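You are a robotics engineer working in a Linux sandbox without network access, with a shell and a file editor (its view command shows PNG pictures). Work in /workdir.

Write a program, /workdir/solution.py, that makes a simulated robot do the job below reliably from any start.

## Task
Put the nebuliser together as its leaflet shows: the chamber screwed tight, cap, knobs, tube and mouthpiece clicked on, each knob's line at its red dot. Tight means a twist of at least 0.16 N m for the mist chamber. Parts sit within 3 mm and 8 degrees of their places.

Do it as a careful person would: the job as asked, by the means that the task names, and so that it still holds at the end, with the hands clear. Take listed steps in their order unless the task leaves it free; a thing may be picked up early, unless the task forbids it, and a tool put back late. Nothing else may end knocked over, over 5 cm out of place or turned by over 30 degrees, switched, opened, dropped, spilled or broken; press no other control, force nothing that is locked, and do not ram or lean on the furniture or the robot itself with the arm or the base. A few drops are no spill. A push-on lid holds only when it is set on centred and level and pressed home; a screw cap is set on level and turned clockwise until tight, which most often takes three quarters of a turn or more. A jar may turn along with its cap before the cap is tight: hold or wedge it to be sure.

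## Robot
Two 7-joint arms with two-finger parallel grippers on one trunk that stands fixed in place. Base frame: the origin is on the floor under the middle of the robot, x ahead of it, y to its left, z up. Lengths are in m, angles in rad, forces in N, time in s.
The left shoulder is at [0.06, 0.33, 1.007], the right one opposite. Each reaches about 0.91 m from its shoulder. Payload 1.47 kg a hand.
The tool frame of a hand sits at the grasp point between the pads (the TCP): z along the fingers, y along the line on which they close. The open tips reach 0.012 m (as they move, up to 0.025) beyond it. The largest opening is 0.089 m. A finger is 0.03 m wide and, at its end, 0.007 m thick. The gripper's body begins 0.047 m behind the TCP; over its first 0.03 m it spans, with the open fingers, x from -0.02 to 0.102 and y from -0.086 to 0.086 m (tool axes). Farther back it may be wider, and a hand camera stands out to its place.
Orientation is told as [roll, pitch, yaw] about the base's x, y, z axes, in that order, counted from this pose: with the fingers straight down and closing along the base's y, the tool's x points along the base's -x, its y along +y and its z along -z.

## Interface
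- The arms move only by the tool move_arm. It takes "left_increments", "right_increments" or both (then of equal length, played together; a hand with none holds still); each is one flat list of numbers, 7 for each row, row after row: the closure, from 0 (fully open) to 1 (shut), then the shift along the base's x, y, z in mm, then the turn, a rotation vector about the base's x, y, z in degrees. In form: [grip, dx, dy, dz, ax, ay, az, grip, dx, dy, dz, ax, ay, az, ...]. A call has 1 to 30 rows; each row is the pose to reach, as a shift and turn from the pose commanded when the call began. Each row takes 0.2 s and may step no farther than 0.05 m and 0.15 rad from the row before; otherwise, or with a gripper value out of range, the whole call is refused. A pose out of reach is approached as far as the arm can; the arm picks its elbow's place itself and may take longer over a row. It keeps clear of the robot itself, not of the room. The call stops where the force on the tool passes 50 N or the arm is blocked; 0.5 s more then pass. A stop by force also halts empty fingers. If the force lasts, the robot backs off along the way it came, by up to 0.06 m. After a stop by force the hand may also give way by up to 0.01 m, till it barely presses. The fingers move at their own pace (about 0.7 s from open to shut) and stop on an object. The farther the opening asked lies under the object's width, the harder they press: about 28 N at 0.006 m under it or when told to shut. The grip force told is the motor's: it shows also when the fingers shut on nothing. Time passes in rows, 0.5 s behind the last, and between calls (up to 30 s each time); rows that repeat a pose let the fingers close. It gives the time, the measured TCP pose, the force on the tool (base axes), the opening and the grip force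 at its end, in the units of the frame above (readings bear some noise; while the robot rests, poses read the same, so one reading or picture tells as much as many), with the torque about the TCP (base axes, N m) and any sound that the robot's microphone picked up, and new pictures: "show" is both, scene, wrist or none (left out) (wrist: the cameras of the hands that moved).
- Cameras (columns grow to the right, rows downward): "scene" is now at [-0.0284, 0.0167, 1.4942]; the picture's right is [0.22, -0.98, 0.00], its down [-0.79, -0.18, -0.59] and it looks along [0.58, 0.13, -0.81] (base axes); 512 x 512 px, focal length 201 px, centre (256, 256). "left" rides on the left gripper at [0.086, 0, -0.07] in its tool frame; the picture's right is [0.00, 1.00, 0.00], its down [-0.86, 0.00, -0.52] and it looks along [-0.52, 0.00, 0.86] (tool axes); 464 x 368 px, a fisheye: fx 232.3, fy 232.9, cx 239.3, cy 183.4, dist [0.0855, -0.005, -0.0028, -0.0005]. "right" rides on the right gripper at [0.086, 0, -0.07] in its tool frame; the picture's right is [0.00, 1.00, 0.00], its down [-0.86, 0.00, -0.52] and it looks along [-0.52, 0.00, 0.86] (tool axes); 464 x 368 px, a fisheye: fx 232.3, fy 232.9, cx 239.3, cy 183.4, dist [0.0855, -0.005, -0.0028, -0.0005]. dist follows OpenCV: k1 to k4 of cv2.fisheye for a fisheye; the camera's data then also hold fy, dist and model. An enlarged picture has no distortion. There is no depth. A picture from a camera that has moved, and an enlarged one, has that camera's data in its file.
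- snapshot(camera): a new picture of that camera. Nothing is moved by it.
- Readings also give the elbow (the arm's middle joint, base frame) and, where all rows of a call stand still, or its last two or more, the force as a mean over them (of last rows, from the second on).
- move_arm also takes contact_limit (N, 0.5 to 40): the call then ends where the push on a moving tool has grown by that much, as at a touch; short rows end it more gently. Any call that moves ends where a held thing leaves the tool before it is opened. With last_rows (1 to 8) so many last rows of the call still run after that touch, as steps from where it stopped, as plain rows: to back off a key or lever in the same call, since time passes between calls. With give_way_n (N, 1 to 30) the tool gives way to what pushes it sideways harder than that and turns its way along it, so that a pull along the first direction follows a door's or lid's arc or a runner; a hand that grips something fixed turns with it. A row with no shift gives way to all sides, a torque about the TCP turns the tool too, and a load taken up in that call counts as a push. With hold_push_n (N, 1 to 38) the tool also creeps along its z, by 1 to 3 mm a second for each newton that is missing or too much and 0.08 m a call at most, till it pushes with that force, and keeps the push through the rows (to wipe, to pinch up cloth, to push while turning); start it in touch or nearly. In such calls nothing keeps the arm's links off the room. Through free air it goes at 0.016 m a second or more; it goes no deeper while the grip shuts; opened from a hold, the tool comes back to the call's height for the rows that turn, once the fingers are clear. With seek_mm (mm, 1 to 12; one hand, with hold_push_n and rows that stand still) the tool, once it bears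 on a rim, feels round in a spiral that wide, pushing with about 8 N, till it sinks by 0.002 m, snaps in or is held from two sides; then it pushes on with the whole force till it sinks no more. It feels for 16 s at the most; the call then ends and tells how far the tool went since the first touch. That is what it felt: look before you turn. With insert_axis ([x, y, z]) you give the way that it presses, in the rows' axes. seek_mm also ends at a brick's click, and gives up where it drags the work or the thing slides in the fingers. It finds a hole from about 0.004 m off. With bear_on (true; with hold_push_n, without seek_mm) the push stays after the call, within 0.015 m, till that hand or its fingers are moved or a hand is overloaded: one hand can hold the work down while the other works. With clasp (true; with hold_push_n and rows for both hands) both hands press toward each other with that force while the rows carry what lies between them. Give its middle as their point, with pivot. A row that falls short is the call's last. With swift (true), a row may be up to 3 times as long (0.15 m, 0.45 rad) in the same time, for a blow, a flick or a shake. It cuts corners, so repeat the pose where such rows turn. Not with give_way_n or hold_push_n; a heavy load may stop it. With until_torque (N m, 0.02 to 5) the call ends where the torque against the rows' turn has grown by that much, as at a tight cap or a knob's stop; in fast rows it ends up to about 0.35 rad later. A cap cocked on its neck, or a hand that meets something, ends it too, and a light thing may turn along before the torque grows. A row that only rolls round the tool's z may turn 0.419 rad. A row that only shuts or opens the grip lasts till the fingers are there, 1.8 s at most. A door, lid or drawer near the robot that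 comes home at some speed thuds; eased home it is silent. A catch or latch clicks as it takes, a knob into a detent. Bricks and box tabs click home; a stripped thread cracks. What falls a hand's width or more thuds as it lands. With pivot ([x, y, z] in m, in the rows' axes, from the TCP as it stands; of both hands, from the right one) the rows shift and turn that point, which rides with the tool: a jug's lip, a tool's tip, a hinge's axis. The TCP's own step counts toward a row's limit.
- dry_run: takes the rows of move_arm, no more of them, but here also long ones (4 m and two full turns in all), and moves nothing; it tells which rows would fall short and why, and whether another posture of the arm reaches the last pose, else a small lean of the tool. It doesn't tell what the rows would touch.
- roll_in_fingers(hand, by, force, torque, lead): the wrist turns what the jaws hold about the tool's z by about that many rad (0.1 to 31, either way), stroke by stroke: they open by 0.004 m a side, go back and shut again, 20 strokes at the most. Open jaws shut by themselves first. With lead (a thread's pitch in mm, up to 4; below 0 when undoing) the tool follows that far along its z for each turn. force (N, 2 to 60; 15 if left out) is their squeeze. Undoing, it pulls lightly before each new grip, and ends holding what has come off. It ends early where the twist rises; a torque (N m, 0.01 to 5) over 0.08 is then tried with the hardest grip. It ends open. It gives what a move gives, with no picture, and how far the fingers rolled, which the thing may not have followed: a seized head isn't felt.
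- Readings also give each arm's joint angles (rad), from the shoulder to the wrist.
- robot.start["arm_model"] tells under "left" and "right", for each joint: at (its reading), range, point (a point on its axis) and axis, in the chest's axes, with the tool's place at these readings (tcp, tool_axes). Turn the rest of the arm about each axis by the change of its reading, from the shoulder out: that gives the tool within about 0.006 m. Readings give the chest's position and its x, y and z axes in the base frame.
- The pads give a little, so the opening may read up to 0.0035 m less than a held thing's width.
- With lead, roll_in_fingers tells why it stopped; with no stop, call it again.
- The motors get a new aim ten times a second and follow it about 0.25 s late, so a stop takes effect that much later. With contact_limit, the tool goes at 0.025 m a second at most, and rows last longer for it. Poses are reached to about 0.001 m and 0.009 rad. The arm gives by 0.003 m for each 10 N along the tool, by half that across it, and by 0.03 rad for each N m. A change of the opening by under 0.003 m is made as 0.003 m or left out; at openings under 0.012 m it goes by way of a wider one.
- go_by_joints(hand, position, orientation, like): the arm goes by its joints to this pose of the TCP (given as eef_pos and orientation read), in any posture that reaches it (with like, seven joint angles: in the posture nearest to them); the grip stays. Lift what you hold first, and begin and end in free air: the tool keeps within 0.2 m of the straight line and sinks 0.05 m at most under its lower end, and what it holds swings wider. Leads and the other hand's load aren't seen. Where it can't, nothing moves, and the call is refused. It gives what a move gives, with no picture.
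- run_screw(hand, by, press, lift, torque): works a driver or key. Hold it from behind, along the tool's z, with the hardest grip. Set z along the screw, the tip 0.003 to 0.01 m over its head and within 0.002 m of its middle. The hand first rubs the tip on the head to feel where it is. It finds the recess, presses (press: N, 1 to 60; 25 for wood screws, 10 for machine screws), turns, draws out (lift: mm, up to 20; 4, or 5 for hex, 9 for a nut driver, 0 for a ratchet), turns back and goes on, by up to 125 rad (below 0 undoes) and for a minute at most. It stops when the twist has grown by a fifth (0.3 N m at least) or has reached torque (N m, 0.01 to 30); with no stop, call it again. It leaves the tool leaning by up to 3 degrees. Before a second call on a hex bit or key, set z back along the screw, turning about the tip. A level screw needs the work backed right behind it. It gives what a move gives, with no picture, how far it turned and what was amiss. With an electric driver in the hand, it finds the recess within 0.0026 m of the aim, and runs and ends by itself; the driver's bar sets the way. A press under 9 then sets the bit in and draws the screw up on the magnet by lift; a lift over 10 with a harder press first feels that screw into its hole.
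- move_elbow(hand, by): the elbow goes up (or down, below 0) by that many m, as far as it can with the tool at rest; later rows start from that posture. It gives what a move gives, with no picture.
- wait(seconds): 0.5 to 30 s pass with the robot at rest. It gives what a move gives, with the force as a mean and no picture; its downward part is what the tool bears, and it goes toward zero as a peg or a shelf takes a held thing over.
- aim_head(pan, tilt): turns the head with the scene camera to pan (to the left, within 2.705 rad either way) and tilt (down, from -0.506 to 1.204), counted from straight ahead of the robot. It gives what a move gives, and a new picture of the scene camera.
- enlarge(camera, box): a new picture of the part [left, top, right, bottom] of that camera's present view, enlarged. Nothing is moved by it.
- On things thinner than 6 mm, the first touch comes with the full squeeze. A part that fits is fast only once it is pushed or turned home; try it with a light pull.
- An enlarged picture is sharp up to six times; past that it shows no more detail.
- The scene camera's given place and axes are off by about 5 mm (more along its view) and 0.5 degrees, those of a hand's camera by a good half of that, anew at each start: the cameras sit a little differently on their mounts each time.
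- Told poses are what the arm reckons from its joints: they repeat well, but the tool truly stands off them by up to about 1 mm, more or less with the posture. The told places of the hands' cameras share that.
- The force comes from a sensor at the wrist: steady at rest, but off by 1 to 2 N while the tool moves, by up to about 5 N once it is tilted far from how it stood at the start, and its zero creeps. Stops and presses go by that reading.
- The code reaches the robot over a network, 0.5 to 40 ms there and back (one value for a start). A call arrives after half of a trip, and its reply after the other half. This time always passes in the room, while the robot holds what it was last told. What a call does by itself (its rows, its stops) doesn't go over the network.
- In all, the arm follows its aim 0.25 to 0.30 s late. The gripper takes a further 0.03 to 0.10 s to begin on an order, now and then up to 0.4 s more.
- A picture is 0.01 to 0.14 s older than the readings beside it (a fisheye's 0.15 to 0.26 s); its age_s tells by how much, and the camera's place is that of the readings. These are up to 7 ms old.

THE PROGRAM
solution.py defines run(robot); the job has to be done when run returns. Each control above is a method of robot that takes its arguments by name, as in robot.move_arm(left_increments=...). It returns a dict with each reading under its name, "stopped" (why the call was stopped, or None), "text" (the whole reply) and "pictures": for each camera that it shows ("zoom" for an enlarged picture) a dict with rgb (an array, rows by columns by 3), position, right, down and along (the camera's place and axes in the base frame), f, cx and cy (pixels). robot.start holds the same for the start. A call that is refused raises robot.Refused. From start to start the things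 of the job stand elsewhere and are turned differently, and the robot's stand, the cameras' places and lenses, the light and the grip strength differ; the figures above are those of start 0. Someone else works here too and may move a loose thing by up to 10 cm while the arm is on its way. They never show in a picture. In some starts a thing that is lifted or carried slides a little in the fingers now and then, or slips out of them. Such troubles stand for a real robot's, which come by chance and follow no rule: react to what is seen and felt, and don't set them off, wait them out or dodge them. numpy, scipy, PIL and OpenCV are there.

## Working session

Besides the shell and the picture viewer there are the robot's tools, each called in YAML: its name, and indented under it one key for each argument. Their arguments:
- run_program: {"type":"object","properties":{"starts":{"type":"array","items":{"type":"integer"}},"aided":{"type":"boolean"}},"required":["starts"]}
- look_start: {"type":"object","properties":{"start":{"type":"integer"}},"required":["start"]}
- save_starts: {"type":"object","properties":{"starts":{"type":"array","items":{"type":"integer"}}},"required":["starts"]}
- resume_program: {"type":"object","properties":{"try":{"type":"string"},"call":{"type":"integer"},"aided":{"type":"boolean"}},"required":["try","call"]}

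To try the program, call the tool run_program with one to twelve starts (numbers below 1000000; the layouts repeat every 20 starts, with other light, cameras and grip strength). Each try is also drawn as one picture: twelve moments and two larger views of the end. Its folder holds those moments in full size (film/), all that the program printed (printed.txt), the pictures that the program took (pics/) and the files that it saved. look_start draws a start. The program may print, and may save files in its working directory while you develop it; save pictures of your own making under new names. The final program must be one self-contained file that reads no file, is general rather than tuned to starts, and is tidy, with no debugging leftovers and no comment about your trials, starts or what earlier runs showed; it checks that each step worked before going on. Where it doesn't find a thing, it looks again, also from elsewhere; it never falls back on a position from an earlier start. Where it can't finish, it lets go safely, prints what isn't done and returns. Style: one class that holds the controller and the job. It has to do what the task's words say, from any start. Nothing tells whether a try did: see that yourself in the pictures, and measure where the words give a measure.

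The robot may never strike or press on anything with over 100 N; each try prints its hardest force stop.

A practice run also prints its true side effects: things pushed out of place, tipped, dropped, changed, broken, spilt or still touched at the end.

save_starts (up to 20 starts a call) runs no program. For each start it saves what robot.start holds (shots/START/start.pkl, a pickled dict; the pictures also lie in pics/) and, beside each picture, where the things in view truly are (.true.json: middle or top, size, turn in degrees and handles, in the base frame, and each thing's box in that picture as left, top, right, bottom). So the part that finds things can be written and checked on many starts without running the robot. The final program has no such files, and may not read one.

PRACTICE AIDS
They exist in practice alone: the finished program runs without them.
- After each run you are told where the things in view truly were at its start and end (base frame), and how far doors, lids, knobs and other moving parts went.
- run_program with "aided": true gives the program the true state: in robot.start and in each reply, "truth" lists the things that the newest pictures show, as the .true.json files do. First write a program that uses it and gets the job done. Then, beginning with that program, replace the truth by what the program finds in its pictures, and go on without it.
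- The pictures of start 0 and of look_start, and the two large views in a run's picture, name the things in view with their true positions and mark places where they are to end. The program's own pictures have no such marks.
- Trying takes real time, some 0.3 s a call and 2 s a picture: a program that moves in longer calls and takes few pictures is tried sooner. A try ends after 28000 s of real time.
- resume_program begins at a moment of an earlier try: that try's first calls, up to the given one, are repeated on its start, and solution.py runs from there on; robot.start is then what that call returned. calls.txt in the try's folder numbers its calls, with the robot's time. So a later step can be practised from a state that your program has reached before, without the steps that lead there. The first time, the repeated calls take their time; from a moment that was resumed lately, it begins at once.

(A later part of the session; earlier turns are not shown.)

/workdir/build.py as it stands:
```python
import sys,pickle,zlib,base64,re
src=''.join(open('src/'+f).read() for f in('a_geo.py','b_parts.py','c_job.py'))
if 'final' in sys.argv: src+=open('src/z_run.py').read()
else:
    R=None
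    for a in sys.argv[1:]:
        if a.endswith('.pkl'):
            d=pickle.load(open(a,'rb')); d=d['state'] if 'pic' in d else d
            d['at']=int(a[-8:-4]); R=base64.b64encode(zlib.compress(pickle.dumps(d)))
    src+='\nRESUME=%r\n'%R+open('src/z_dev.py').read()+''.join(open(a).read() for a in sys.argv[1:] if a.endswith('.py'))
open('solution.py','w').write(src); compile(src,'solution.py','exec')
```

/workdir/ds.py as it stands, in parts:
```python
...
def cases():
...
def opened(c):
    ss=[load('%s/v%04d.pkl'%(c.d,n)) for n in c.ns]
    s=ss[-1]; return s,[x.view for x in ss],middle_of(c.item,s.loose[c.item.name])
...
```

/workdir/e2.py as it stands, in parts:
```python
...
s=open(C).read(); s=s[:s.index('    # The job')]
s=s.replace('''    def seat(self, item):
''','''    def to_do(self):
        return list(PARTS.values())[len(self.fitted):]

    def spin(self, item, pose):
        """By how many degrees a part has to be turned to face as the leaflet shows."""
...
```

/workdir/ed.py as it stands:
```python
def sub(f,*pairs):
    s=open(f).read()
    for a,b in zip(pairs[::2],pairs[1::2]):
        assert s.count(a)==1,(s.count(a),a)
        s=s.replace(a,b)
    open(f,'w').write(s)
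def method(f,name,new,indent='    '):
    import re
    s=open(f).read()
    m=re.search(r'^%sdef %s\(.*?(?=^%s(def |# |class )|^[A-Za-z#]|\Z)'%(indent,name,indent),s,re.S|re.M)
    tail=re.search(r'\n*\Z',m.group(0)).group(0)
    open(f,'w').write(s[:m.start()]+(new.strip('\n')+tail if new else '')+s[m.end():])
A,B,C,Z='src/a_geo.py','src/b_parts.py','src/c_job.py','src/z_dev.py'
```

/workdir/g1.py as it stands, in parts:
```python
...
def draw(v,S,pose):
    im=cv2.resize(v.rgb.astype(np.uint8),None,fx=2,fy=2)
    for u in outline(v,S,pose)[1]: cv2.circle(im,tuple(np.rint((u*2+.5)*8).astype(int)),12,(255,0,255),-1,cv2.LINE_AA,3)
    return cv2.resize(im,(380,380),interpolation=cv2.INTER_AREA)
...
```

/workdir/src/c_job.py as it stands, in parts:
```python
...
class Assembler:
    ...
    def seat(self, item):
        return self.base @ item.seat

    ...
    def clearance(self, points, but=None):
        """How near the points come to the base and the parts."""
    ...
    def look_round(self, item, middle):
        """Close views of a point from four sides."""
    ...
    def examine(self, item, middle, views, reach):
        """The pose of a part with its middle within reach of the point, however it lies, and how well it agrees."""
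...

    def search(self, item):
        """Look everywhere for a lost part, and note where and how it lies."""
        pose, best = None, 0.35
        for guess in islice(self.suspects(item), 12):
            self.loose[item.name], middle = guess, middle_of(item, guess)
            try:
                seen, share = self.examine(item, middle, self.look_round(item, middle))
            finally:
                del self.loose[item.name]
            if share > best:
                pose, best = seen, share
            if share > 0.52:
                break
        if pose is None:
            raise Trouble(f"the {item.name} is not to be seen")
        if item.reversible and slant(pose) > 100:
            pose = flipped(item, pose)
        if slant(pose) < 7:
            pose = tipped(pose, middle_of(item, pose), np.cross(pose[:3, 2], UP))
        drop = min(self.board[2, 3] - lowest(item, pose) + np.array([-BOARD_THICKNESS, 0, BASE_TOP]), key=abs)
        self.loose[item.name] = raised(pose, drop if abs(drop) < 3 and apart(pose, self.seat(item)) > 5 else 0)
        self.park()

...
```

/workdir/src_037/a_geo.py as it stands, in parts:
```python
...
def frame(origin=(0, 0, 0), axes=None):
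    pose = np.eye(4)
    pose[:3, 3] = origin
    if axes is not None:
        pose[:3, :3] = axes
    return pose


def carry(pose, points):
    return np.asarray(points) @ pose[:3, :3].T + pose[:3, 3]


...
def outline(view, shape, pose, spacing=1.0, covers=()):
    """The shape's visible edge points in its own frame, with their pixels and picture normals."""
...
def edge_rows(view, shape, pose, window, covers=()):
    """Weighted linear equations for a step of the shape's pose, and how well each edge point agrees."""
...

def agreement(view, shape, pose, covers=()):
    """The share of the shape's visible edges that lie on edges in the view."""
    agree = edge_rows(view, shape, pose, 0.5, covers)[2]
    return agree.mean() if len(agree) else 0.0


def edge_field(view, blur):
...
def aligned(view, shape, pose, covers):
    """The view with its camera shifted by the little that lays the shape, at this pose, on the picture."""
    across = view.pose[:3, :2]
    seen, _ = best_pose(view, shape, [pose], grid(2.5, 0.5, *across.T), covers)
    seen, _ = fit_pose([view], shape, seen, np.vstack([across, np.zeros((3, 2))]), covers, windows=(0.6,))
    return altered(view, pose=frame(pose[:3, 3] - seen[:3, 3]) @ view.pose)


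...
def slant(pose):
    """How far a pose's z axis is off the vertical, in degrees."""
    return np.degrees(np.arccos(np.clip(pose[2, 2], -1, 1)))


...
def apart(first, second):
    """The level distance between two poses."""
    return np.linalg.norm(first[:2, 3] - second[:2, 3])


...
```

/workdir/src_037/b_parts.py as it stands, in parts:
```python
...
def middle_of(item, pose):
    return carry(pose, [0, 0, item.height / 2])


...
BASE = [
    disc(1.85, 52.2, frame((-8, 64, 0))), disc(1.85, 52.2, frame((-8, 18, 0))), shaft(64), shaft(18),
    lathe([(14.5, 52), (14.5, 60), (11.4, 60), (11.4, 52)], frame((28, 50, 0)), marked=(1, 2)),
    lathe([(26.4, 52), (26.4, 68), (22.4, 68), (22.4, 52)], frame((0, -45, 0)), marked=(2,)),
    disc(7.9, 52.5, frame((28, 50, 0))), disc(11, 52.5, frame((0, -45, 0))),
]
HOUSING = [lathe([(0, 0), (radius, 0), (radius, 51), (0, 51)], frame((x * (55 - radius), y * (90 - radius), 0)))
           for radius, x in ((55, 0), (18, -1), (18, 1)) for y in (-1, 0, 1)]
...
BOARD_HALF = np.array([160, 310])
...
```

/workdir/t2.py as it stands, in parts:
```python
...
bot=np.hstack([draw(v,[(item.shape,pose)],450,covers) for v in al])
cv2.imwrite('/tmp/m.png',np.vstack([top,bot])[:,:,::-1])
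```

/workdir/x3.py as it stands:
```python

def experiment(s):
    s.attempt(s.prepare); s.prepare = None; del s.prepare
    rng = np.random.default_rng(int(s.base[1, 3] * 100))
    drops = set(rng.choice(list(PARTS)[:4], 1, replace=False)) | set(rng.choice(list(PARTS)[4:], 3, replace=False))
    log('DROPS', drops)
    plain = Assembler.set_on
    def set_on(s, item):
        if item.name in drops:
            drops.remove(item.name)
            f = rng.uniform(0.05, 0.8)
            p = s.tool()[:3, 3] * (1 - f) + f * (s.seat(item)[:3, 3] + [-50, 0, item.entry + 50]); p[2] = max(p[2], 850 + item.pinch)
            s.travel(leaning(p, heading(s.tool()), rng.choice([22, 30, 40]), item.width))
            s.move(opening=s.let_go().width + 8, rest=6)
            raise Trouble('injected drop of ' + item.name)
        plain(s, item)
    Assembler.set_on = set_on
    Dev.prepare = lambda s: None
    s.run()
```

```bash
cd /workdir && sleep 420; tail -n +15 w3.out
```

```text
153 ribbed tube off [20.  3. 10.] old 28 0.2 new err 1 sl 91/91 share 0.82  74s
154 ribbed tube off [ 13. -19.  22.] old 27 0.24 new err 0 sl 90/91 share 0.82  73s
144 ribbed tube off [-95. 230.   9.] old 250 0.44 new err 265 sl 91/91 share 0.41  76s
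146 ribbed tube off [-110.  218.   11.] old 247 0.35 new err 250 sl 121/91 share 0.29  72s
156 ribbed tube off [-106.  236.   -1.] old 257 0.34 new err 269 sl 118/91 share 0.33  77s
158 ribbed tube off [-112.  221.    9.] old 251 0.35 new err 268 sl 61/91 share 0.34  75s
129 mouthpiece off [ 40. 205.  58.] old 214 0.37 new err 214 sl 93/99 share 0.62  78s
120 ribbed tube off [-135.  266.    5.] old 304 0.31 new err 316 sl 93/91 share 0.36  73s
84 ribbed tube off [-52.  15. -46.] old 70 0.24 new err 69 sl 163/79 share 0.43  68s
43 filter cap off [ 0.  1. -0.] old 4 0.48 new err 5 sl 179/180 share 0.63  62s
47 medicine cup off [-1. -0.  0.] old 2 0.58 new err 2 sl 174/180 share 0.65  99s
```

```bash
cd /workdir && cat > w4.py <<'E'
from ds import *
import sys
from multiprocessing import Pool
cv2.setNumThreads(1)
CS=cases()
def one(i):
    c=CS[i]; s,views,mid=opened(c); item=c.item
    pose,share=s.examine(item,mid,views,float(sys.argv[1]))
    covers = s.covers(item) + [(BASE + HOUSING, s.base)]
    al=[aligned(v,item.shape,pose,covers) for v in views]
    print(i,share,[(round(float(agreement(v,item.shape,pose,covers)),2),len(edge_rows(v,item.shape,pose,.5,covers)[2]),len(outline(v,item.shape,pose)[0])) for v in al], 'clear',s.clearance(middle_of(item,pose)[None],item))
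    return np.hstack([draw(v,[(item.shape,pose)],400,covers) for v in al])
with Pool(2) as p: cv2.imwrite('/tmp/m.png',np.vstack(p.map(one,map(int,sys.argv[2:])))[:,:,::-1])
E
OMP_NUM_THREADS=1 OPENBLAS_NUM_THREADS=1 python3 w4.py 24 129 84
```

```text
84 0.4303016260266304 [(0.53, 31, 198), (0.61, 104, 172), (0.17, 145, 204), (0.24, 115, 209)] clear -6.842381663085234
129 0.6176819413900375 [(0.84, 132, 285), (0.3, 46, 214), (0.3, 63, 212), (0.81, 134, 288)] clear -9.287305384168917
```

View /tmp/m.png

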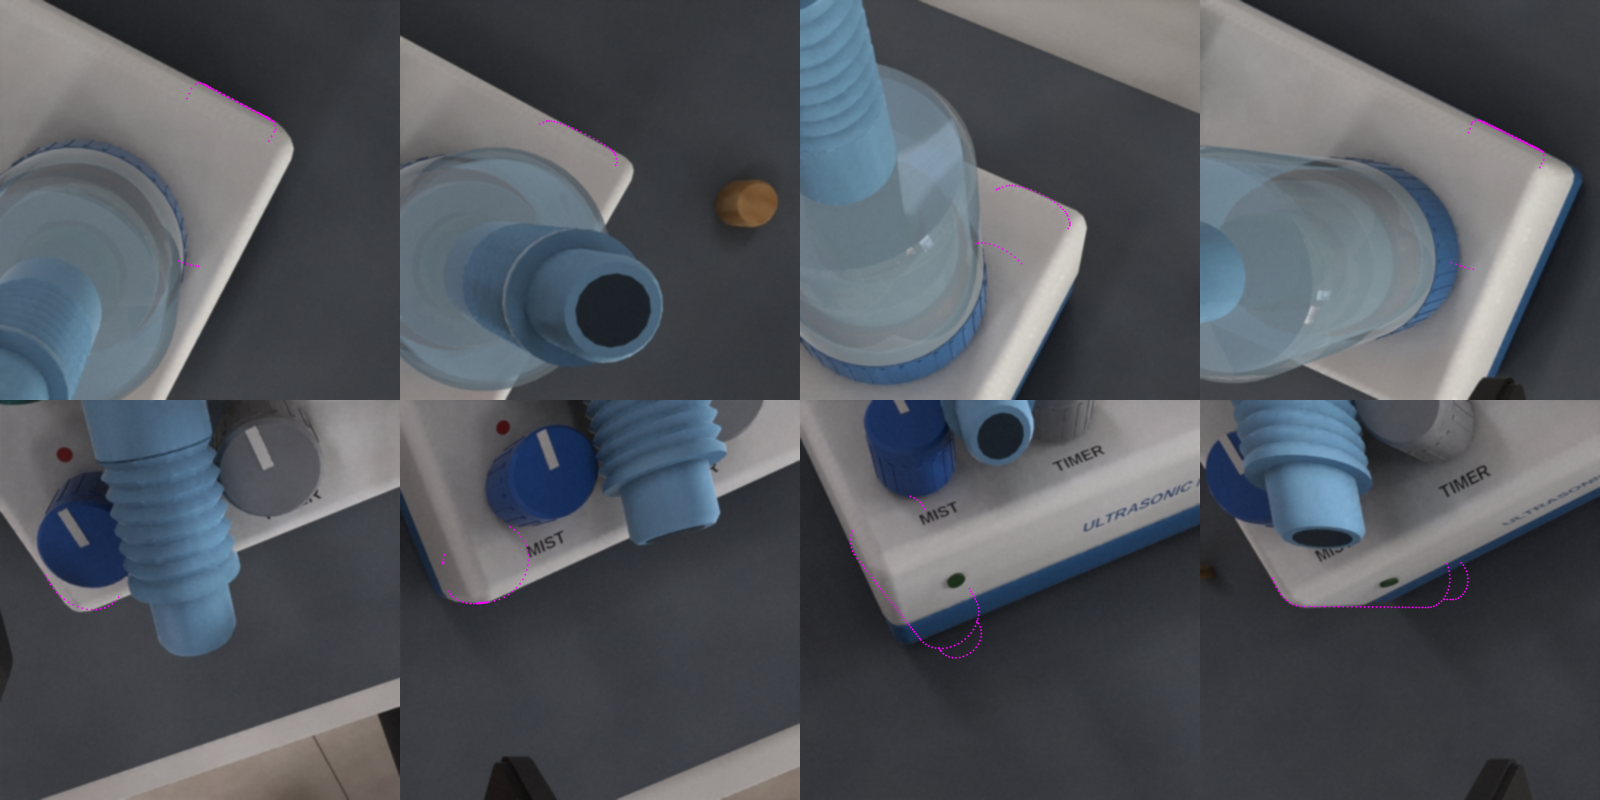

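```bash
cd /workdir && python3 - <<'E'
from ed import *
method(A,'agreement','''
def agreement(view, shape, pose, covers=()):
    """The share of the shape's edges that lie on edges in the view; a third of them may be hidden at no cost."""
    agree = edge_rows(view, shape, pose, 0.5, covers)[2]
    return agree.sum() / max(len(agree), 2 / 3 * len(outline(view, shape, pose)[0]), 1)
''',indent='')
sub(C,'''    def search(self, item):
''','''    def make_out(self, item, guess):
        """Look closely where a part is suspected; returns its likeliest pose there and how sure that is."""
        self.loose[item.name], pose, best = guess, guess, 0
        try:
            views = self.look_round(item, middle_of(item, guess))
        finally:
            del self.loose[item.name]
        for reach, least in ((7.5, 0), (24, 0), (18, 0.35)):
            if least <= best < 0.65:
                seen, share = self.examine(item, middle_of(item, pose), views, reach)
                if share > best:
                    pose, best = seen, share
        off_board = (abs(carry(np.linalg.inv(self.board), middle_of(item, pose))[:2]) > BOARD_HALF).any()
        return pose, best - 0.15 * off_board

    def search(self, item):
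''','''            self.loose[item.name], middle = guess, middle_of(item, guess)
            try:
                seen, share = self.examine(item, middle, self.look_round(item, middle))
            finally:
                del self.loose[item.name]
''','''            seen, share = self.make_out(item, guess)
''')
E
cat > w5.py <<'E'
from ds import *
import sys
from multiprocessing import Pool
cv2.setNumThreads(1)
CS=cases()
def one(i):
    c=CS[i]; s,views,mid=opened(c); t=time.time()
    s.look_round=lambda *a:views
    p,sh=s.make_out(c.item,s.loose[c.item.name]); t=time.time()-t
    return i,c.item.name,'off %.0f'%np.linalg.norm(mid-c.true),'old',round(np.linalg.norm(c.seen-c.true)),c.sl,c.share,'new err %.0f sl %.0f/%d share %.2f  %.0fs'%(np.linalg.norm(middle_of(c.item,p)-c.true),slant(p),c.tilt,sh,t)
with Pool(2) as p:
    for r in p.imap(one,[i for i in range(len(CS)) if i not in (35,36,37,38,6,7,9,10,20,21,22,60,61,62,63)][::-1]): print(*r,flush=True)
E
OMP_NUM_THREADS=1 OPENBLAS_NUM_THREADS=1 python3 w5.py > w5.out 2>&1; echo done
```

```text
Still running in the background as job /tmp/bash_jobs.1000/700c26efebf5 (pid 4315).
```

```bash
cd /workdir && sleep 575; cat w5.out
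```

```text
165 mouthpiece off 6 old 0 1 0.96 new err 0 sl 1/1 share 0.96  29s
164 ribbed tube off 3 old 1 0 0.93 new err 1 sl 0/0 share 0.93  25s
163 timer knob off 3 old 1 0 0.85 new err 1 sl 0/0 share 0.85  20s
162 mist knob off 3 old 1 0 0.85 new err 1 sl 0/0 share 0.85  20s
161 filter cap off 3 old 1 0 0.78 new err 1 sl 0/0 share 0.78  22s
160 ribbed tube off 221 old 217 119 0.12 new err 229 sl 124/91 share 0.01  100s
159 ribbed tube off 236 old 245 1 0.25 new err 267 sl 101/91 share 0.21  150s
158 ribbed tube off 248 old 251 160 0.35 new err 251 sl 160/91 share 0.20  98s
157 ribbed tube off 94 old 102 158 0.21 new err 108 sl 161/91 share 0.27  97s
156 ribbed tube off 258 old 257 94 0.34 new err 257 sl 94/91 share 0.19  100s
155 ribbed tube off 92 old 103 177 0.22 new err 103 sl 177/91 share 0.22  87s
154 ribbed tube off 32 old 27 159 0.24 new err 1 sl 91/91 share 0.79  98s
153 ribbed tube off 23 old 28 161 0.2 new err 1 sl 90/91 share 0.83  99s
152 ribbed tube off 39 old 45 176 0.18 new err 13 sl 121/91 share 0.26  99s
151 ribbed tube off 28 old 25 159 0.27 new err 1 sl 91/91 share 0.81  97s
150 ribbed tube off 36 old 36 159 0.27 new err 1 sl 91/91 share 0.80  136s
149 ribbed tube off 22 old 14 177 0.31 new err 1 sl 91/91 share 0.83  96s
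148 ribbed tube off 262 old 259 0 0.23 new err 264 sl 120/91 share 0.19  94s
147 ribbed tube off 233 old 240 103 0.28 new err 261 sl 91/91 share 0.31  137s
146 ribbed tube off 244 old 247 159 0.35 new err 264 sl 120/91 share 0.23  126s
145 ribbed tube off 92 old 104 176 0.21 new err 104 sl 176/91 share 0.21  93s
144 ribbed tube off 249 old 250 90 0.44 new err 250 sl 90/91 share 0.29  134s
143 ribbed tube off 94 old 91 137 0.24 new err 87 sl 89/91 share 0.35  138s
142 ribbed tube off 30 old 23 140 0.26 new err 1 sl 91/91 share 0.82  92s
141 ribbed tube off 13 old 2 90 0.41 new err 1 sl 91/91 share 0.80  86s
140 ribbed tube off 40 old 44 175 0.16 new err 6 sl 91/91 share 0.24  90s
139 ribbed tube off 27 old 21 140 0.24 new err 0 sl 91/91 share 0.83  89s
138 ribbed tube off 15 old 4 98 0.37 new err 1 sl 91/91 share 0.79  98s
137 ribbed tube off 35 old 24 179 0.29 new err 0 sl 90/91 share 0.81  89s
136 timer knob off 2 old 1 0 0.78 new err 1 sl 0/0 share 0.78  17s
135 mist knob off 1 old 1 0 0.78 new err 1 sl 0/0 share 0.78  20s
134 mist knob off 2 old 1 0 0.77 new err 1 sl 0/0 share 0.77  20s
133 filter cap off 2 old 1 0 0.71 new err 1 sl 0/0 share 0.71  21s
132 air filter off 4 old 0 0 0.92 new err 0 sl 0/0 share 0.92  15s
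131 mouthpiece off 3 old 1 0 0.96 new err 1 sl 0/0 share 0.96  26s
130 mouthpiece off 7 old 1 99 0.95 new err 1 sl 99/99 share 0.95  23s
129 mouthpiece off 217 old 214 93 0.37 new err 204 sl 93/99 share 0.43  143s
128 mouthpiece off 24 old 28 78 0.35 new err 2 sl 99/99 share 0.92  99s
127 ribbed tube off 3 old 2 0 0.97 new err 2 sl 0/0 share 0.97  23s
126 ribbed tube off 7 old 1 91 0.86 new err 1 sl 91/91 share 0.86  20s
125 ribbed tube off 314 old 310 1 0.19 new err 312 sl 101/91 share 0.14  94s
124 ribbed tube off 284 old 294 100 0.28 new err 317 sl 119/91 share 0.23  141s
123 ribbed tube off 86 old 99 177 0.16 new err 91 sl 177/91 share 0.22  96s
```

```bash
cd /workdir && tail -n +44 w5.out | python3 -c "
import sys,re
n=0
for l in sys.stdin:
    m=re.search(r'old (\d+) (\d+) ([\d.]+) new err (\d+) sl (\d+)/(\d+) share ([-\d.]+)',l)
    if not m or abs(float(m[3])-float(m[7]))>.015 or int(m[4])>3 or abs(int(m[2])-int(m[5]))>3: print(l.strip())
    else: n+=1
print(n,'unchanged')"; ls runs/037_start43/s*.pkl | tail -3
```

```text
122 ribbed tube off 313 old 321 84 0.21 new err 305 sl 120/91 share 0.18  98s
121 ribbed tube off 34 old 33 139 0.2 new err 1 sl 91/91 share 0.76  99s
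120 ribbed tube off 298 old 304 101 0.31 new err 316 sl 93/91 share 0.21  143s
119 ribbed tube off 36 old 28 90 0.35 new err 1 sl 91/91 share 0.81  139s
118 ribbed tube off 27 old 21 178 0.27 new err 1 sl 91/91 share 0.79  94s
117 ribbed tube off 42 old 33 140 0.26 new err 1 sl 91/91 share 0.80  143s
116 ribbed tube off 32 old 29 139 0.29 new err 1 sl 91/91 share 0.80  96s
115 ribbed tube off 20 old 7 99 0.38 new err 1 sl 91/91 share 0.80  94s
114 ribbed tube off 30 old 22 178 0.37 new err 1 sl 91/91 share 0.81  96s
102 timer knob off 4 old 3 0 0.8 new err 3 sl 0/0 share 0.76  21s
85 ribbed tube off 21 old 13 100 0.55 new err 1 sl 79/79 share 0.79  91s
84 ribbed tube off 71 old 70 138 0.24 new err 70 sl 138/79 share 0.24  90s
79 medicine cup off 1 old 3 179 0.92 new err 3 sl 179/180 share 0.87  35s
78 medicine cup off 1 old 3 179 0.87 new err 3 sl 179/180 share 0.78  30s
77 medicine cup off 1 old 5 180 0.69 new err 2 sl 180/180 share 0.89  123s
74 timer knob off 3 old 1 90 0.81 new err 1 sl 90/90 share 0.66  20s
73 mist chamber off 8 old 1 0 0.81 new err 1 sl 0/0 share 0.83  43s
72 mist chamber off 8 old 0 0 0.79 new err 1 sl 1/0 share 0.75  38s
71 mist chamber off 4 old 1 0 0.83 new err 1 sl 0/0 share 0.85  39s
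70 mist chamber off 7 old 1 0 0.74 new err 1 sl 0/0 share 0.83  46s
69 mist chamber off 7 old 0 0 0.82 new err 0 sl 0/0 share 0.85  36s
68 mist chamber off 7 old 1 0 0.77 new err 1 sl 0/0 share 0.82  42s
66 mist knob off 0 old 1 90 0.71 new err 1 sl 90/90 share 0.78  19s
65 mist knob off 4 old 1 180 0.86 new err 1 sl 180/180 share 0.84  20s
64 filter cap off 1 old 1 90 0.87 new err 1 sl 90/90 share 0.84  22s
59 filter cap off 2 old 1 90 0.74 new err 1 sl 90/90 share 0.71  21s
58 filter cap off 2 old 1 90 0.78 new err 1 sl 90/90 share 0.71  20s
57 air filter off 2 old 0 91 0.93 new err 1 sl 90/90 share 0.96  12s
56 air filter off 2 old 1 92 0.86 new err 1 sl 92/90 share 0.88  15s
55 air filter off 3 old 3 90 0.84 new err 1 sl 90/90 share 0.90  15s
54 timer knob off 4 old 1 0 0.65 new err 1 sl 0/0 share 0.69  15s
52 mist knob off 4 old 2 1 0.66 new err 2 sl 1/0 share 0.70  20s
51 air filter off 2 old 1 90 0.95 new err 1 sl 90/90 share 0.97  13s
47 medicine cup off 1 old 2 174 0.58 new err 1 sl 176/180 share 0.76  32s
46 cup holder ring off 1 old 1 0 0.94 new err 1 sl 0/0 share 0.92  38s
44 filter cap off 1 old 1 90 0.81 new err 1 sl 90/90 share 0.83  20s
43 filter cap off 1 old 4 178 0.48 new err 1 sl 180/180 share 0.93  21s
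40 filter cap off 3 old 1 90 0.85 new err 2 sl 90/90 share 0.79  19s
34 green baffle off 939 old 939 139 0.14 new err 952 sl 119/78 share 0.11  62s
33 timer knob off 1 old 0 86 0.63 new err 0 sl 89/90 share 0.79  19s
31 filter cap off 1 old 1 90 0.87 new err 1 sl 90/90 share 0.89  16s
30 filter cap off 6 old 1 180 0.95 new err 1 sl 180/180 share 0.97  20s
29 filter cap off 6 old 1 180 0.94 new err 1 sl 180/180 share 0.92  25s
27 air filter off 0 old 1 90 0.98 new err 1 sl 90/90 share 0.94  17s
26 mouthpiece off 7 old 1 99 0.94 new err 1 sl 99/99 share 0.96  19s
24 timer knob off 4 old 1 1 0.67 new err 1 sl 0/0 share 0.70  13s
23 timer knob off 6 old 2 93 0.58 new err 1 sl 87/88 share 0.63  99s
19 timer knob off 7 old 1 89 0.8 new err 1 sl 89/88 share 0.64  108s
18 timer knob off 60 old 57 91 0.22 new err 53 sl 62/88 share 0.36  108s
17 timer knob off 57 old 59 85 0.25 new err 88 sl 58/88 share 0.22  76s
16 timer knob off 80 old 77 31 0.16 new err 72 sl 2/88 share 0.50  117s
15 timer knob off 6 old 1 89 0.77 new err 1 sl 90/88 share 0.58  112s
14 timer knob off 81 old 76 29 0.14 new err 72 sl 3/88 share 0.48  110s
12 filter cap off 9 old 0 180 0.91 new err 0 sl 180/180 share 0.89  25s
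8 air filter off 2 old 0 93 0.66 new err 1 sl 91/90 share 0.84  15s
5 air filter off 1 old 1 91 0.79 new err 1 sl 91/90 share 0.86  14s
4 timer knob off 158 old 166 61 0.24 new err 179 sl 69/90 share 0.19  77s
3 timer knob off 180 old 182 63 0.22 new err 203 sl 66/90 share 0.19  73s
1 mist knob off 2 old 2 89 0.77 new err 2 sl 90/90 share 0.80  15s
0 filter cap off 2 old 1 0 0.8 new err 1 sl 0/0 share 0.86  17s
48 unchanged
runs/037_start43/s0586.pkl
runs/037_start43/s0605.pkl
runs/037_start43/s0748.pkl
```

```bash
cd /workdir && python3 - <<'E'
from ed import *
method(A,'agreement','''
def agreement(view, shape, pose, covers=()):
    """The share of the shape's edges that lie on edges in the view; half of them may be hidden at no cost."""
    agree = edge_rows(view, shape, pose, 0.5, covers)[2]
    return agree.sum() / max(len(agree), len(outline(view, shape, pose)[0]) / 2, 1)
''',indent='')
sub(C,'''        off_board = (abs(carry(np.linalg.inv(self.board), middle_of(item, pose))[:2]) > BOARD_HALF).any()
        return pose, best - 0.15 * off_board
''','''        return pose, best - self.doubt(item, pose)

    def doubt(self, item, pose):
        """What speaks against a pose: that it is among the other things off the board, or where something else is."""
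        middle = middle_of(item, pose)
        off_board = (abs(carry(np.linalg.inv(self.board), middle)[:2]) > BOARD_HALF).any()
        off_seat = apart(frame(middle), self.seat(item)) > 20
        return 0.15 * off_board + off_seat * max(0, 4 - self.clearance(middle[None], item)) / 30
''')
E
sed -i 's/for r in p.imap(one,.*): print/for r in p.imap(one,map(int,sys.argv[1:])): print/' w5.py
OMP_NUM_THREADS=1 OPENBLAS_NUM_THREADS=1 timeout 578 python3 w5.py 14 15 16 18 19 23 74 129 85 143 2>&1
```

```text
14 timer knob off 81 old 76 29 0.14 new err 72 sl 3/88 share -0.46  113s
15 timer knob off 6 old 1 89 0.77 new err 1 sl 90/88 share 0.62  109s
16 timer knob off 80 old 77 31 0.16 new err 72 sl 2/88 share -0.44  111s
18 timer knob off 60 old 57 91 0.22 new err 40 sl 77/88 share 0.07  113s
19 timer knob off 7 old 1 89 0.8 new err 1 sl 89/88 share 0.69  79s
23 timer knob off 6 old 2 93 0.58 new err 3 sl 95/88 share 0.61  114s
74 timer knob off 3 old 1 90 0.81 new err 1 sl 90/90 share 0.67  20s
129 mouthpiece off 217 old 214 93 0.37 new err 204 sl 93/99 share 0.00  164s
85 ribbed tube off 21 old 13 100 0.55 new err 1 sl 79/79 share 0.79  99s
143 ribbed tube off 94 old 91 137 0.24 new err 87 sl 89/91 share 0.23  132s
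```

```bash
cd /workdir && python3 build.py runs/037_start43/s0605.pkl && sed -n 604,608p runs/037_start43/calls.txt | cut -c1-140
```

```text
604 1301.1 s move_arm
605 1302.0 s go_by_joints
606 1306.0 s move_arm
607 1306.0 s enlarge
608 1311.0 s move_arm
```

resume_program:
  try: "037_start43"
  call: 605
  aided: true

```text
start 43: the program ran to its end; ended at 1745 s after 195 calls; force stops 0; side effects: none; picture: runs/038_start43/film.png
truly, at the start (base frame, m): nebuliser base middle [0.696, 0.025, 0.785], turned -87.0 degrees; cup holder ring middle [0.593, 0.17, 0.758], turned -87.0 degrees; medicine cup middle [0.589, 0.255, 0.766], turned -87.0 degrees; green baffle middle [0.678, 0.175, 0.773], turned -87.0 degrees; air filter middle [0.694, -0.125, 0.761], turned -87.0 degrees; mist chamber middle [0.694, 0.261, 0.791], turned -87.0 degrees; ribbed tube middle [0.763, 0.184, 0.782], turned -87.0 degrees; mouthpiece middle [0.773, -0.121, 0.775], turned -87.0 degrees; filter cap middle [0.697, -0.195, 0.763], turned -87.0 degrees; mist knob middle [0.614, -0.129, 0.759], turned -87.0 degrees; timer knob middle [0.617, -0.199, 0.759], turned -87.0 degrees; plaster pack middle [0.565, 0.42, 0.748], turned -87.0 degrees; gauze pack middle [0.64, 0.415, 0.748], turned -94.0 degrees; nebuliser parts board middle [0.686, 0.025, 0.751], turned -87.0 degrees
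truly, at the end (base frame, m): nebuliser base middle [0.697, 0.026, 0.785], turned -86.0 degrees; mist chamber middle [0.7, -0.019, 0.843], turned -87.0 degrees; ribbed tube middle [0.7, -0.019, 0.898], turned 156.0 degrees; mouthpiece middle [0.7, -0.019, 0.939], turned -86.0 degrees; filter cap middle [0.721, 0.078, 0.816], turned -89.0 degrees; mist knob middle [0.667, 0.088, 0.812], turned -86.0 degrees; timer knob middle [0.67, 0.042, 0.812], turned -86.0 degrees; folded green t-shirt middle [0.661, -0.425, 0.771], turned -89.0 degrees; gauze pack middle [0.64, 0.415, 0.748], turned -94.0 degrees; folded green t-shirt middle [0.66, -0.433, 0.75], turned -91.0 degrees; plaster pack middle [0.565, 0.42, 0.748], turned -87.0 degrees; ointment pack middle [0.715, 0.42, 0.748], turned -88.0 degrees; wipe pack middle [0.79, 0.415, 0.748], turned -92.0 degrees; purple dish middle [0.87, -0.515, 0.751], turned -90.0 degrees; green t-shirt middle [0.964, -0.289, 0.777], its own corners (two of the hem, then the upper outer ends) [[0.884, -0.289, 0.742], [0.958, -0.278, 0.741], [1.013, -0.383, 0.741], [0.91, -0.206, 0.741]], the middle of its top edge [1.048, -0.303, 0.745], 19% lying open; nebuliser parts board middle [0.686, 0.025, 0.751], turned -87.0 degrees
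Trouble: the fingers met something at the ribbed tube.
Trouble: the fingers met something at the ribbed tube.
The nebuliser is put together.
END t 1745.3 calls 800 fitted 10
```

```bash
cd /workdir && grep -n "examine\|TROUBLE\|=====\|   pick" runs/038_start43/log.txt | cut -c1-200
```

```text
1:===== ribbed tube after call 607
7:   examine 617 ribbed tube [737.9  176.22 763.04] sl 90 dir 84 share 0.80 [0.738, 0.176, 0.763] 91
15:   pick 625 ribbed tube left w 25 [734.66 145.04 763.34] yaw 6.1 sl 89.8 bearing 84 tilt -15 effort 55
20:!!!!! TROUBLE the fingers met something at the ribbed tube
25:===== ribbed tube after call 633
31:   examine 643 ribbed tube [738.41 176.12 763.34] sl 90 dir 84 share 0.84 [0.738, 0.176, 0.763] 91
39:   pick 651 ribbed tube left w 25 [735.3  144.92 763.66] yaw -87.2 sl 90.4 bearing -81 tilt 60 effort 57
44:!!!!! TROUBLE the fingers met something at the ribbed tube
49:===== ribbed tube after call 659
55:   examine 669 ribbed tube [738.57 176.08 763.54] sl 91 dir 84 share 0.82 [0.738, 0.176, 0.763] 91
63:   pick 677 ribbed tube left w 25 [735.49 144.88 763.83] yaw 94.9 sl 90.6 bearing 84 tilt -15 effort 73
90:   examine 703 ribbed tube [ 583.32 -182.83  784.15] sl 0 dir -91 share 0.98 [0.583, -0.182, 0.782] 0
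96:   pick 709 ribbed tube right w 25 [ 583.32 -182.83  750.84] yaw 0.2 sl 0.0 bearing 20 tilt 20 effort 2
156:===== mouthpiece after call 748
161:   pick 752 mouthpiece right w 25.2 [ 773.42 -120.4   750.84] yaw 2.7 sl 0.0 bearing 50 tilt 20 effort 3
```

View /workdir/runs/038_start43/film.png

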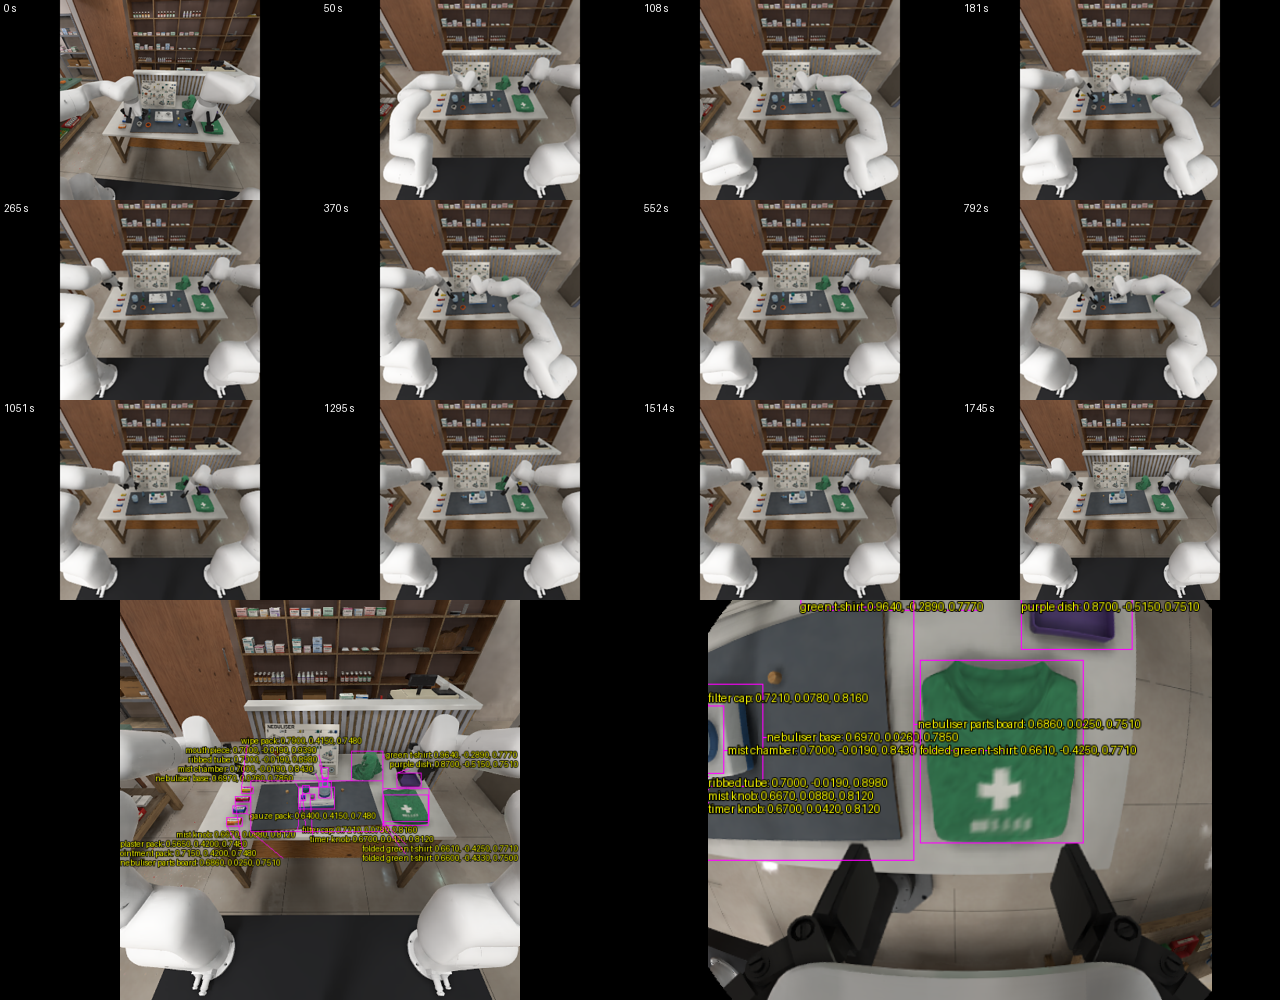

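```bash
cd /workdir && sed "s/drops = set(.*/drops = set(rng.choice(list(PARTS)[:8], 2, replace=False)) | {'ribbed tube', 'mouthpiece'}/" x3.py > x5.py && echo "LIMIT = 1500" >> x5.py && python3 build.py x5.py && grep -n "drops = " solution.py
```

```text
1591:    drops = set(rng.choice(list(PARTS)[:8], 2, replace=False)) | {'ribbed tube', 'mouthpiece'}
```

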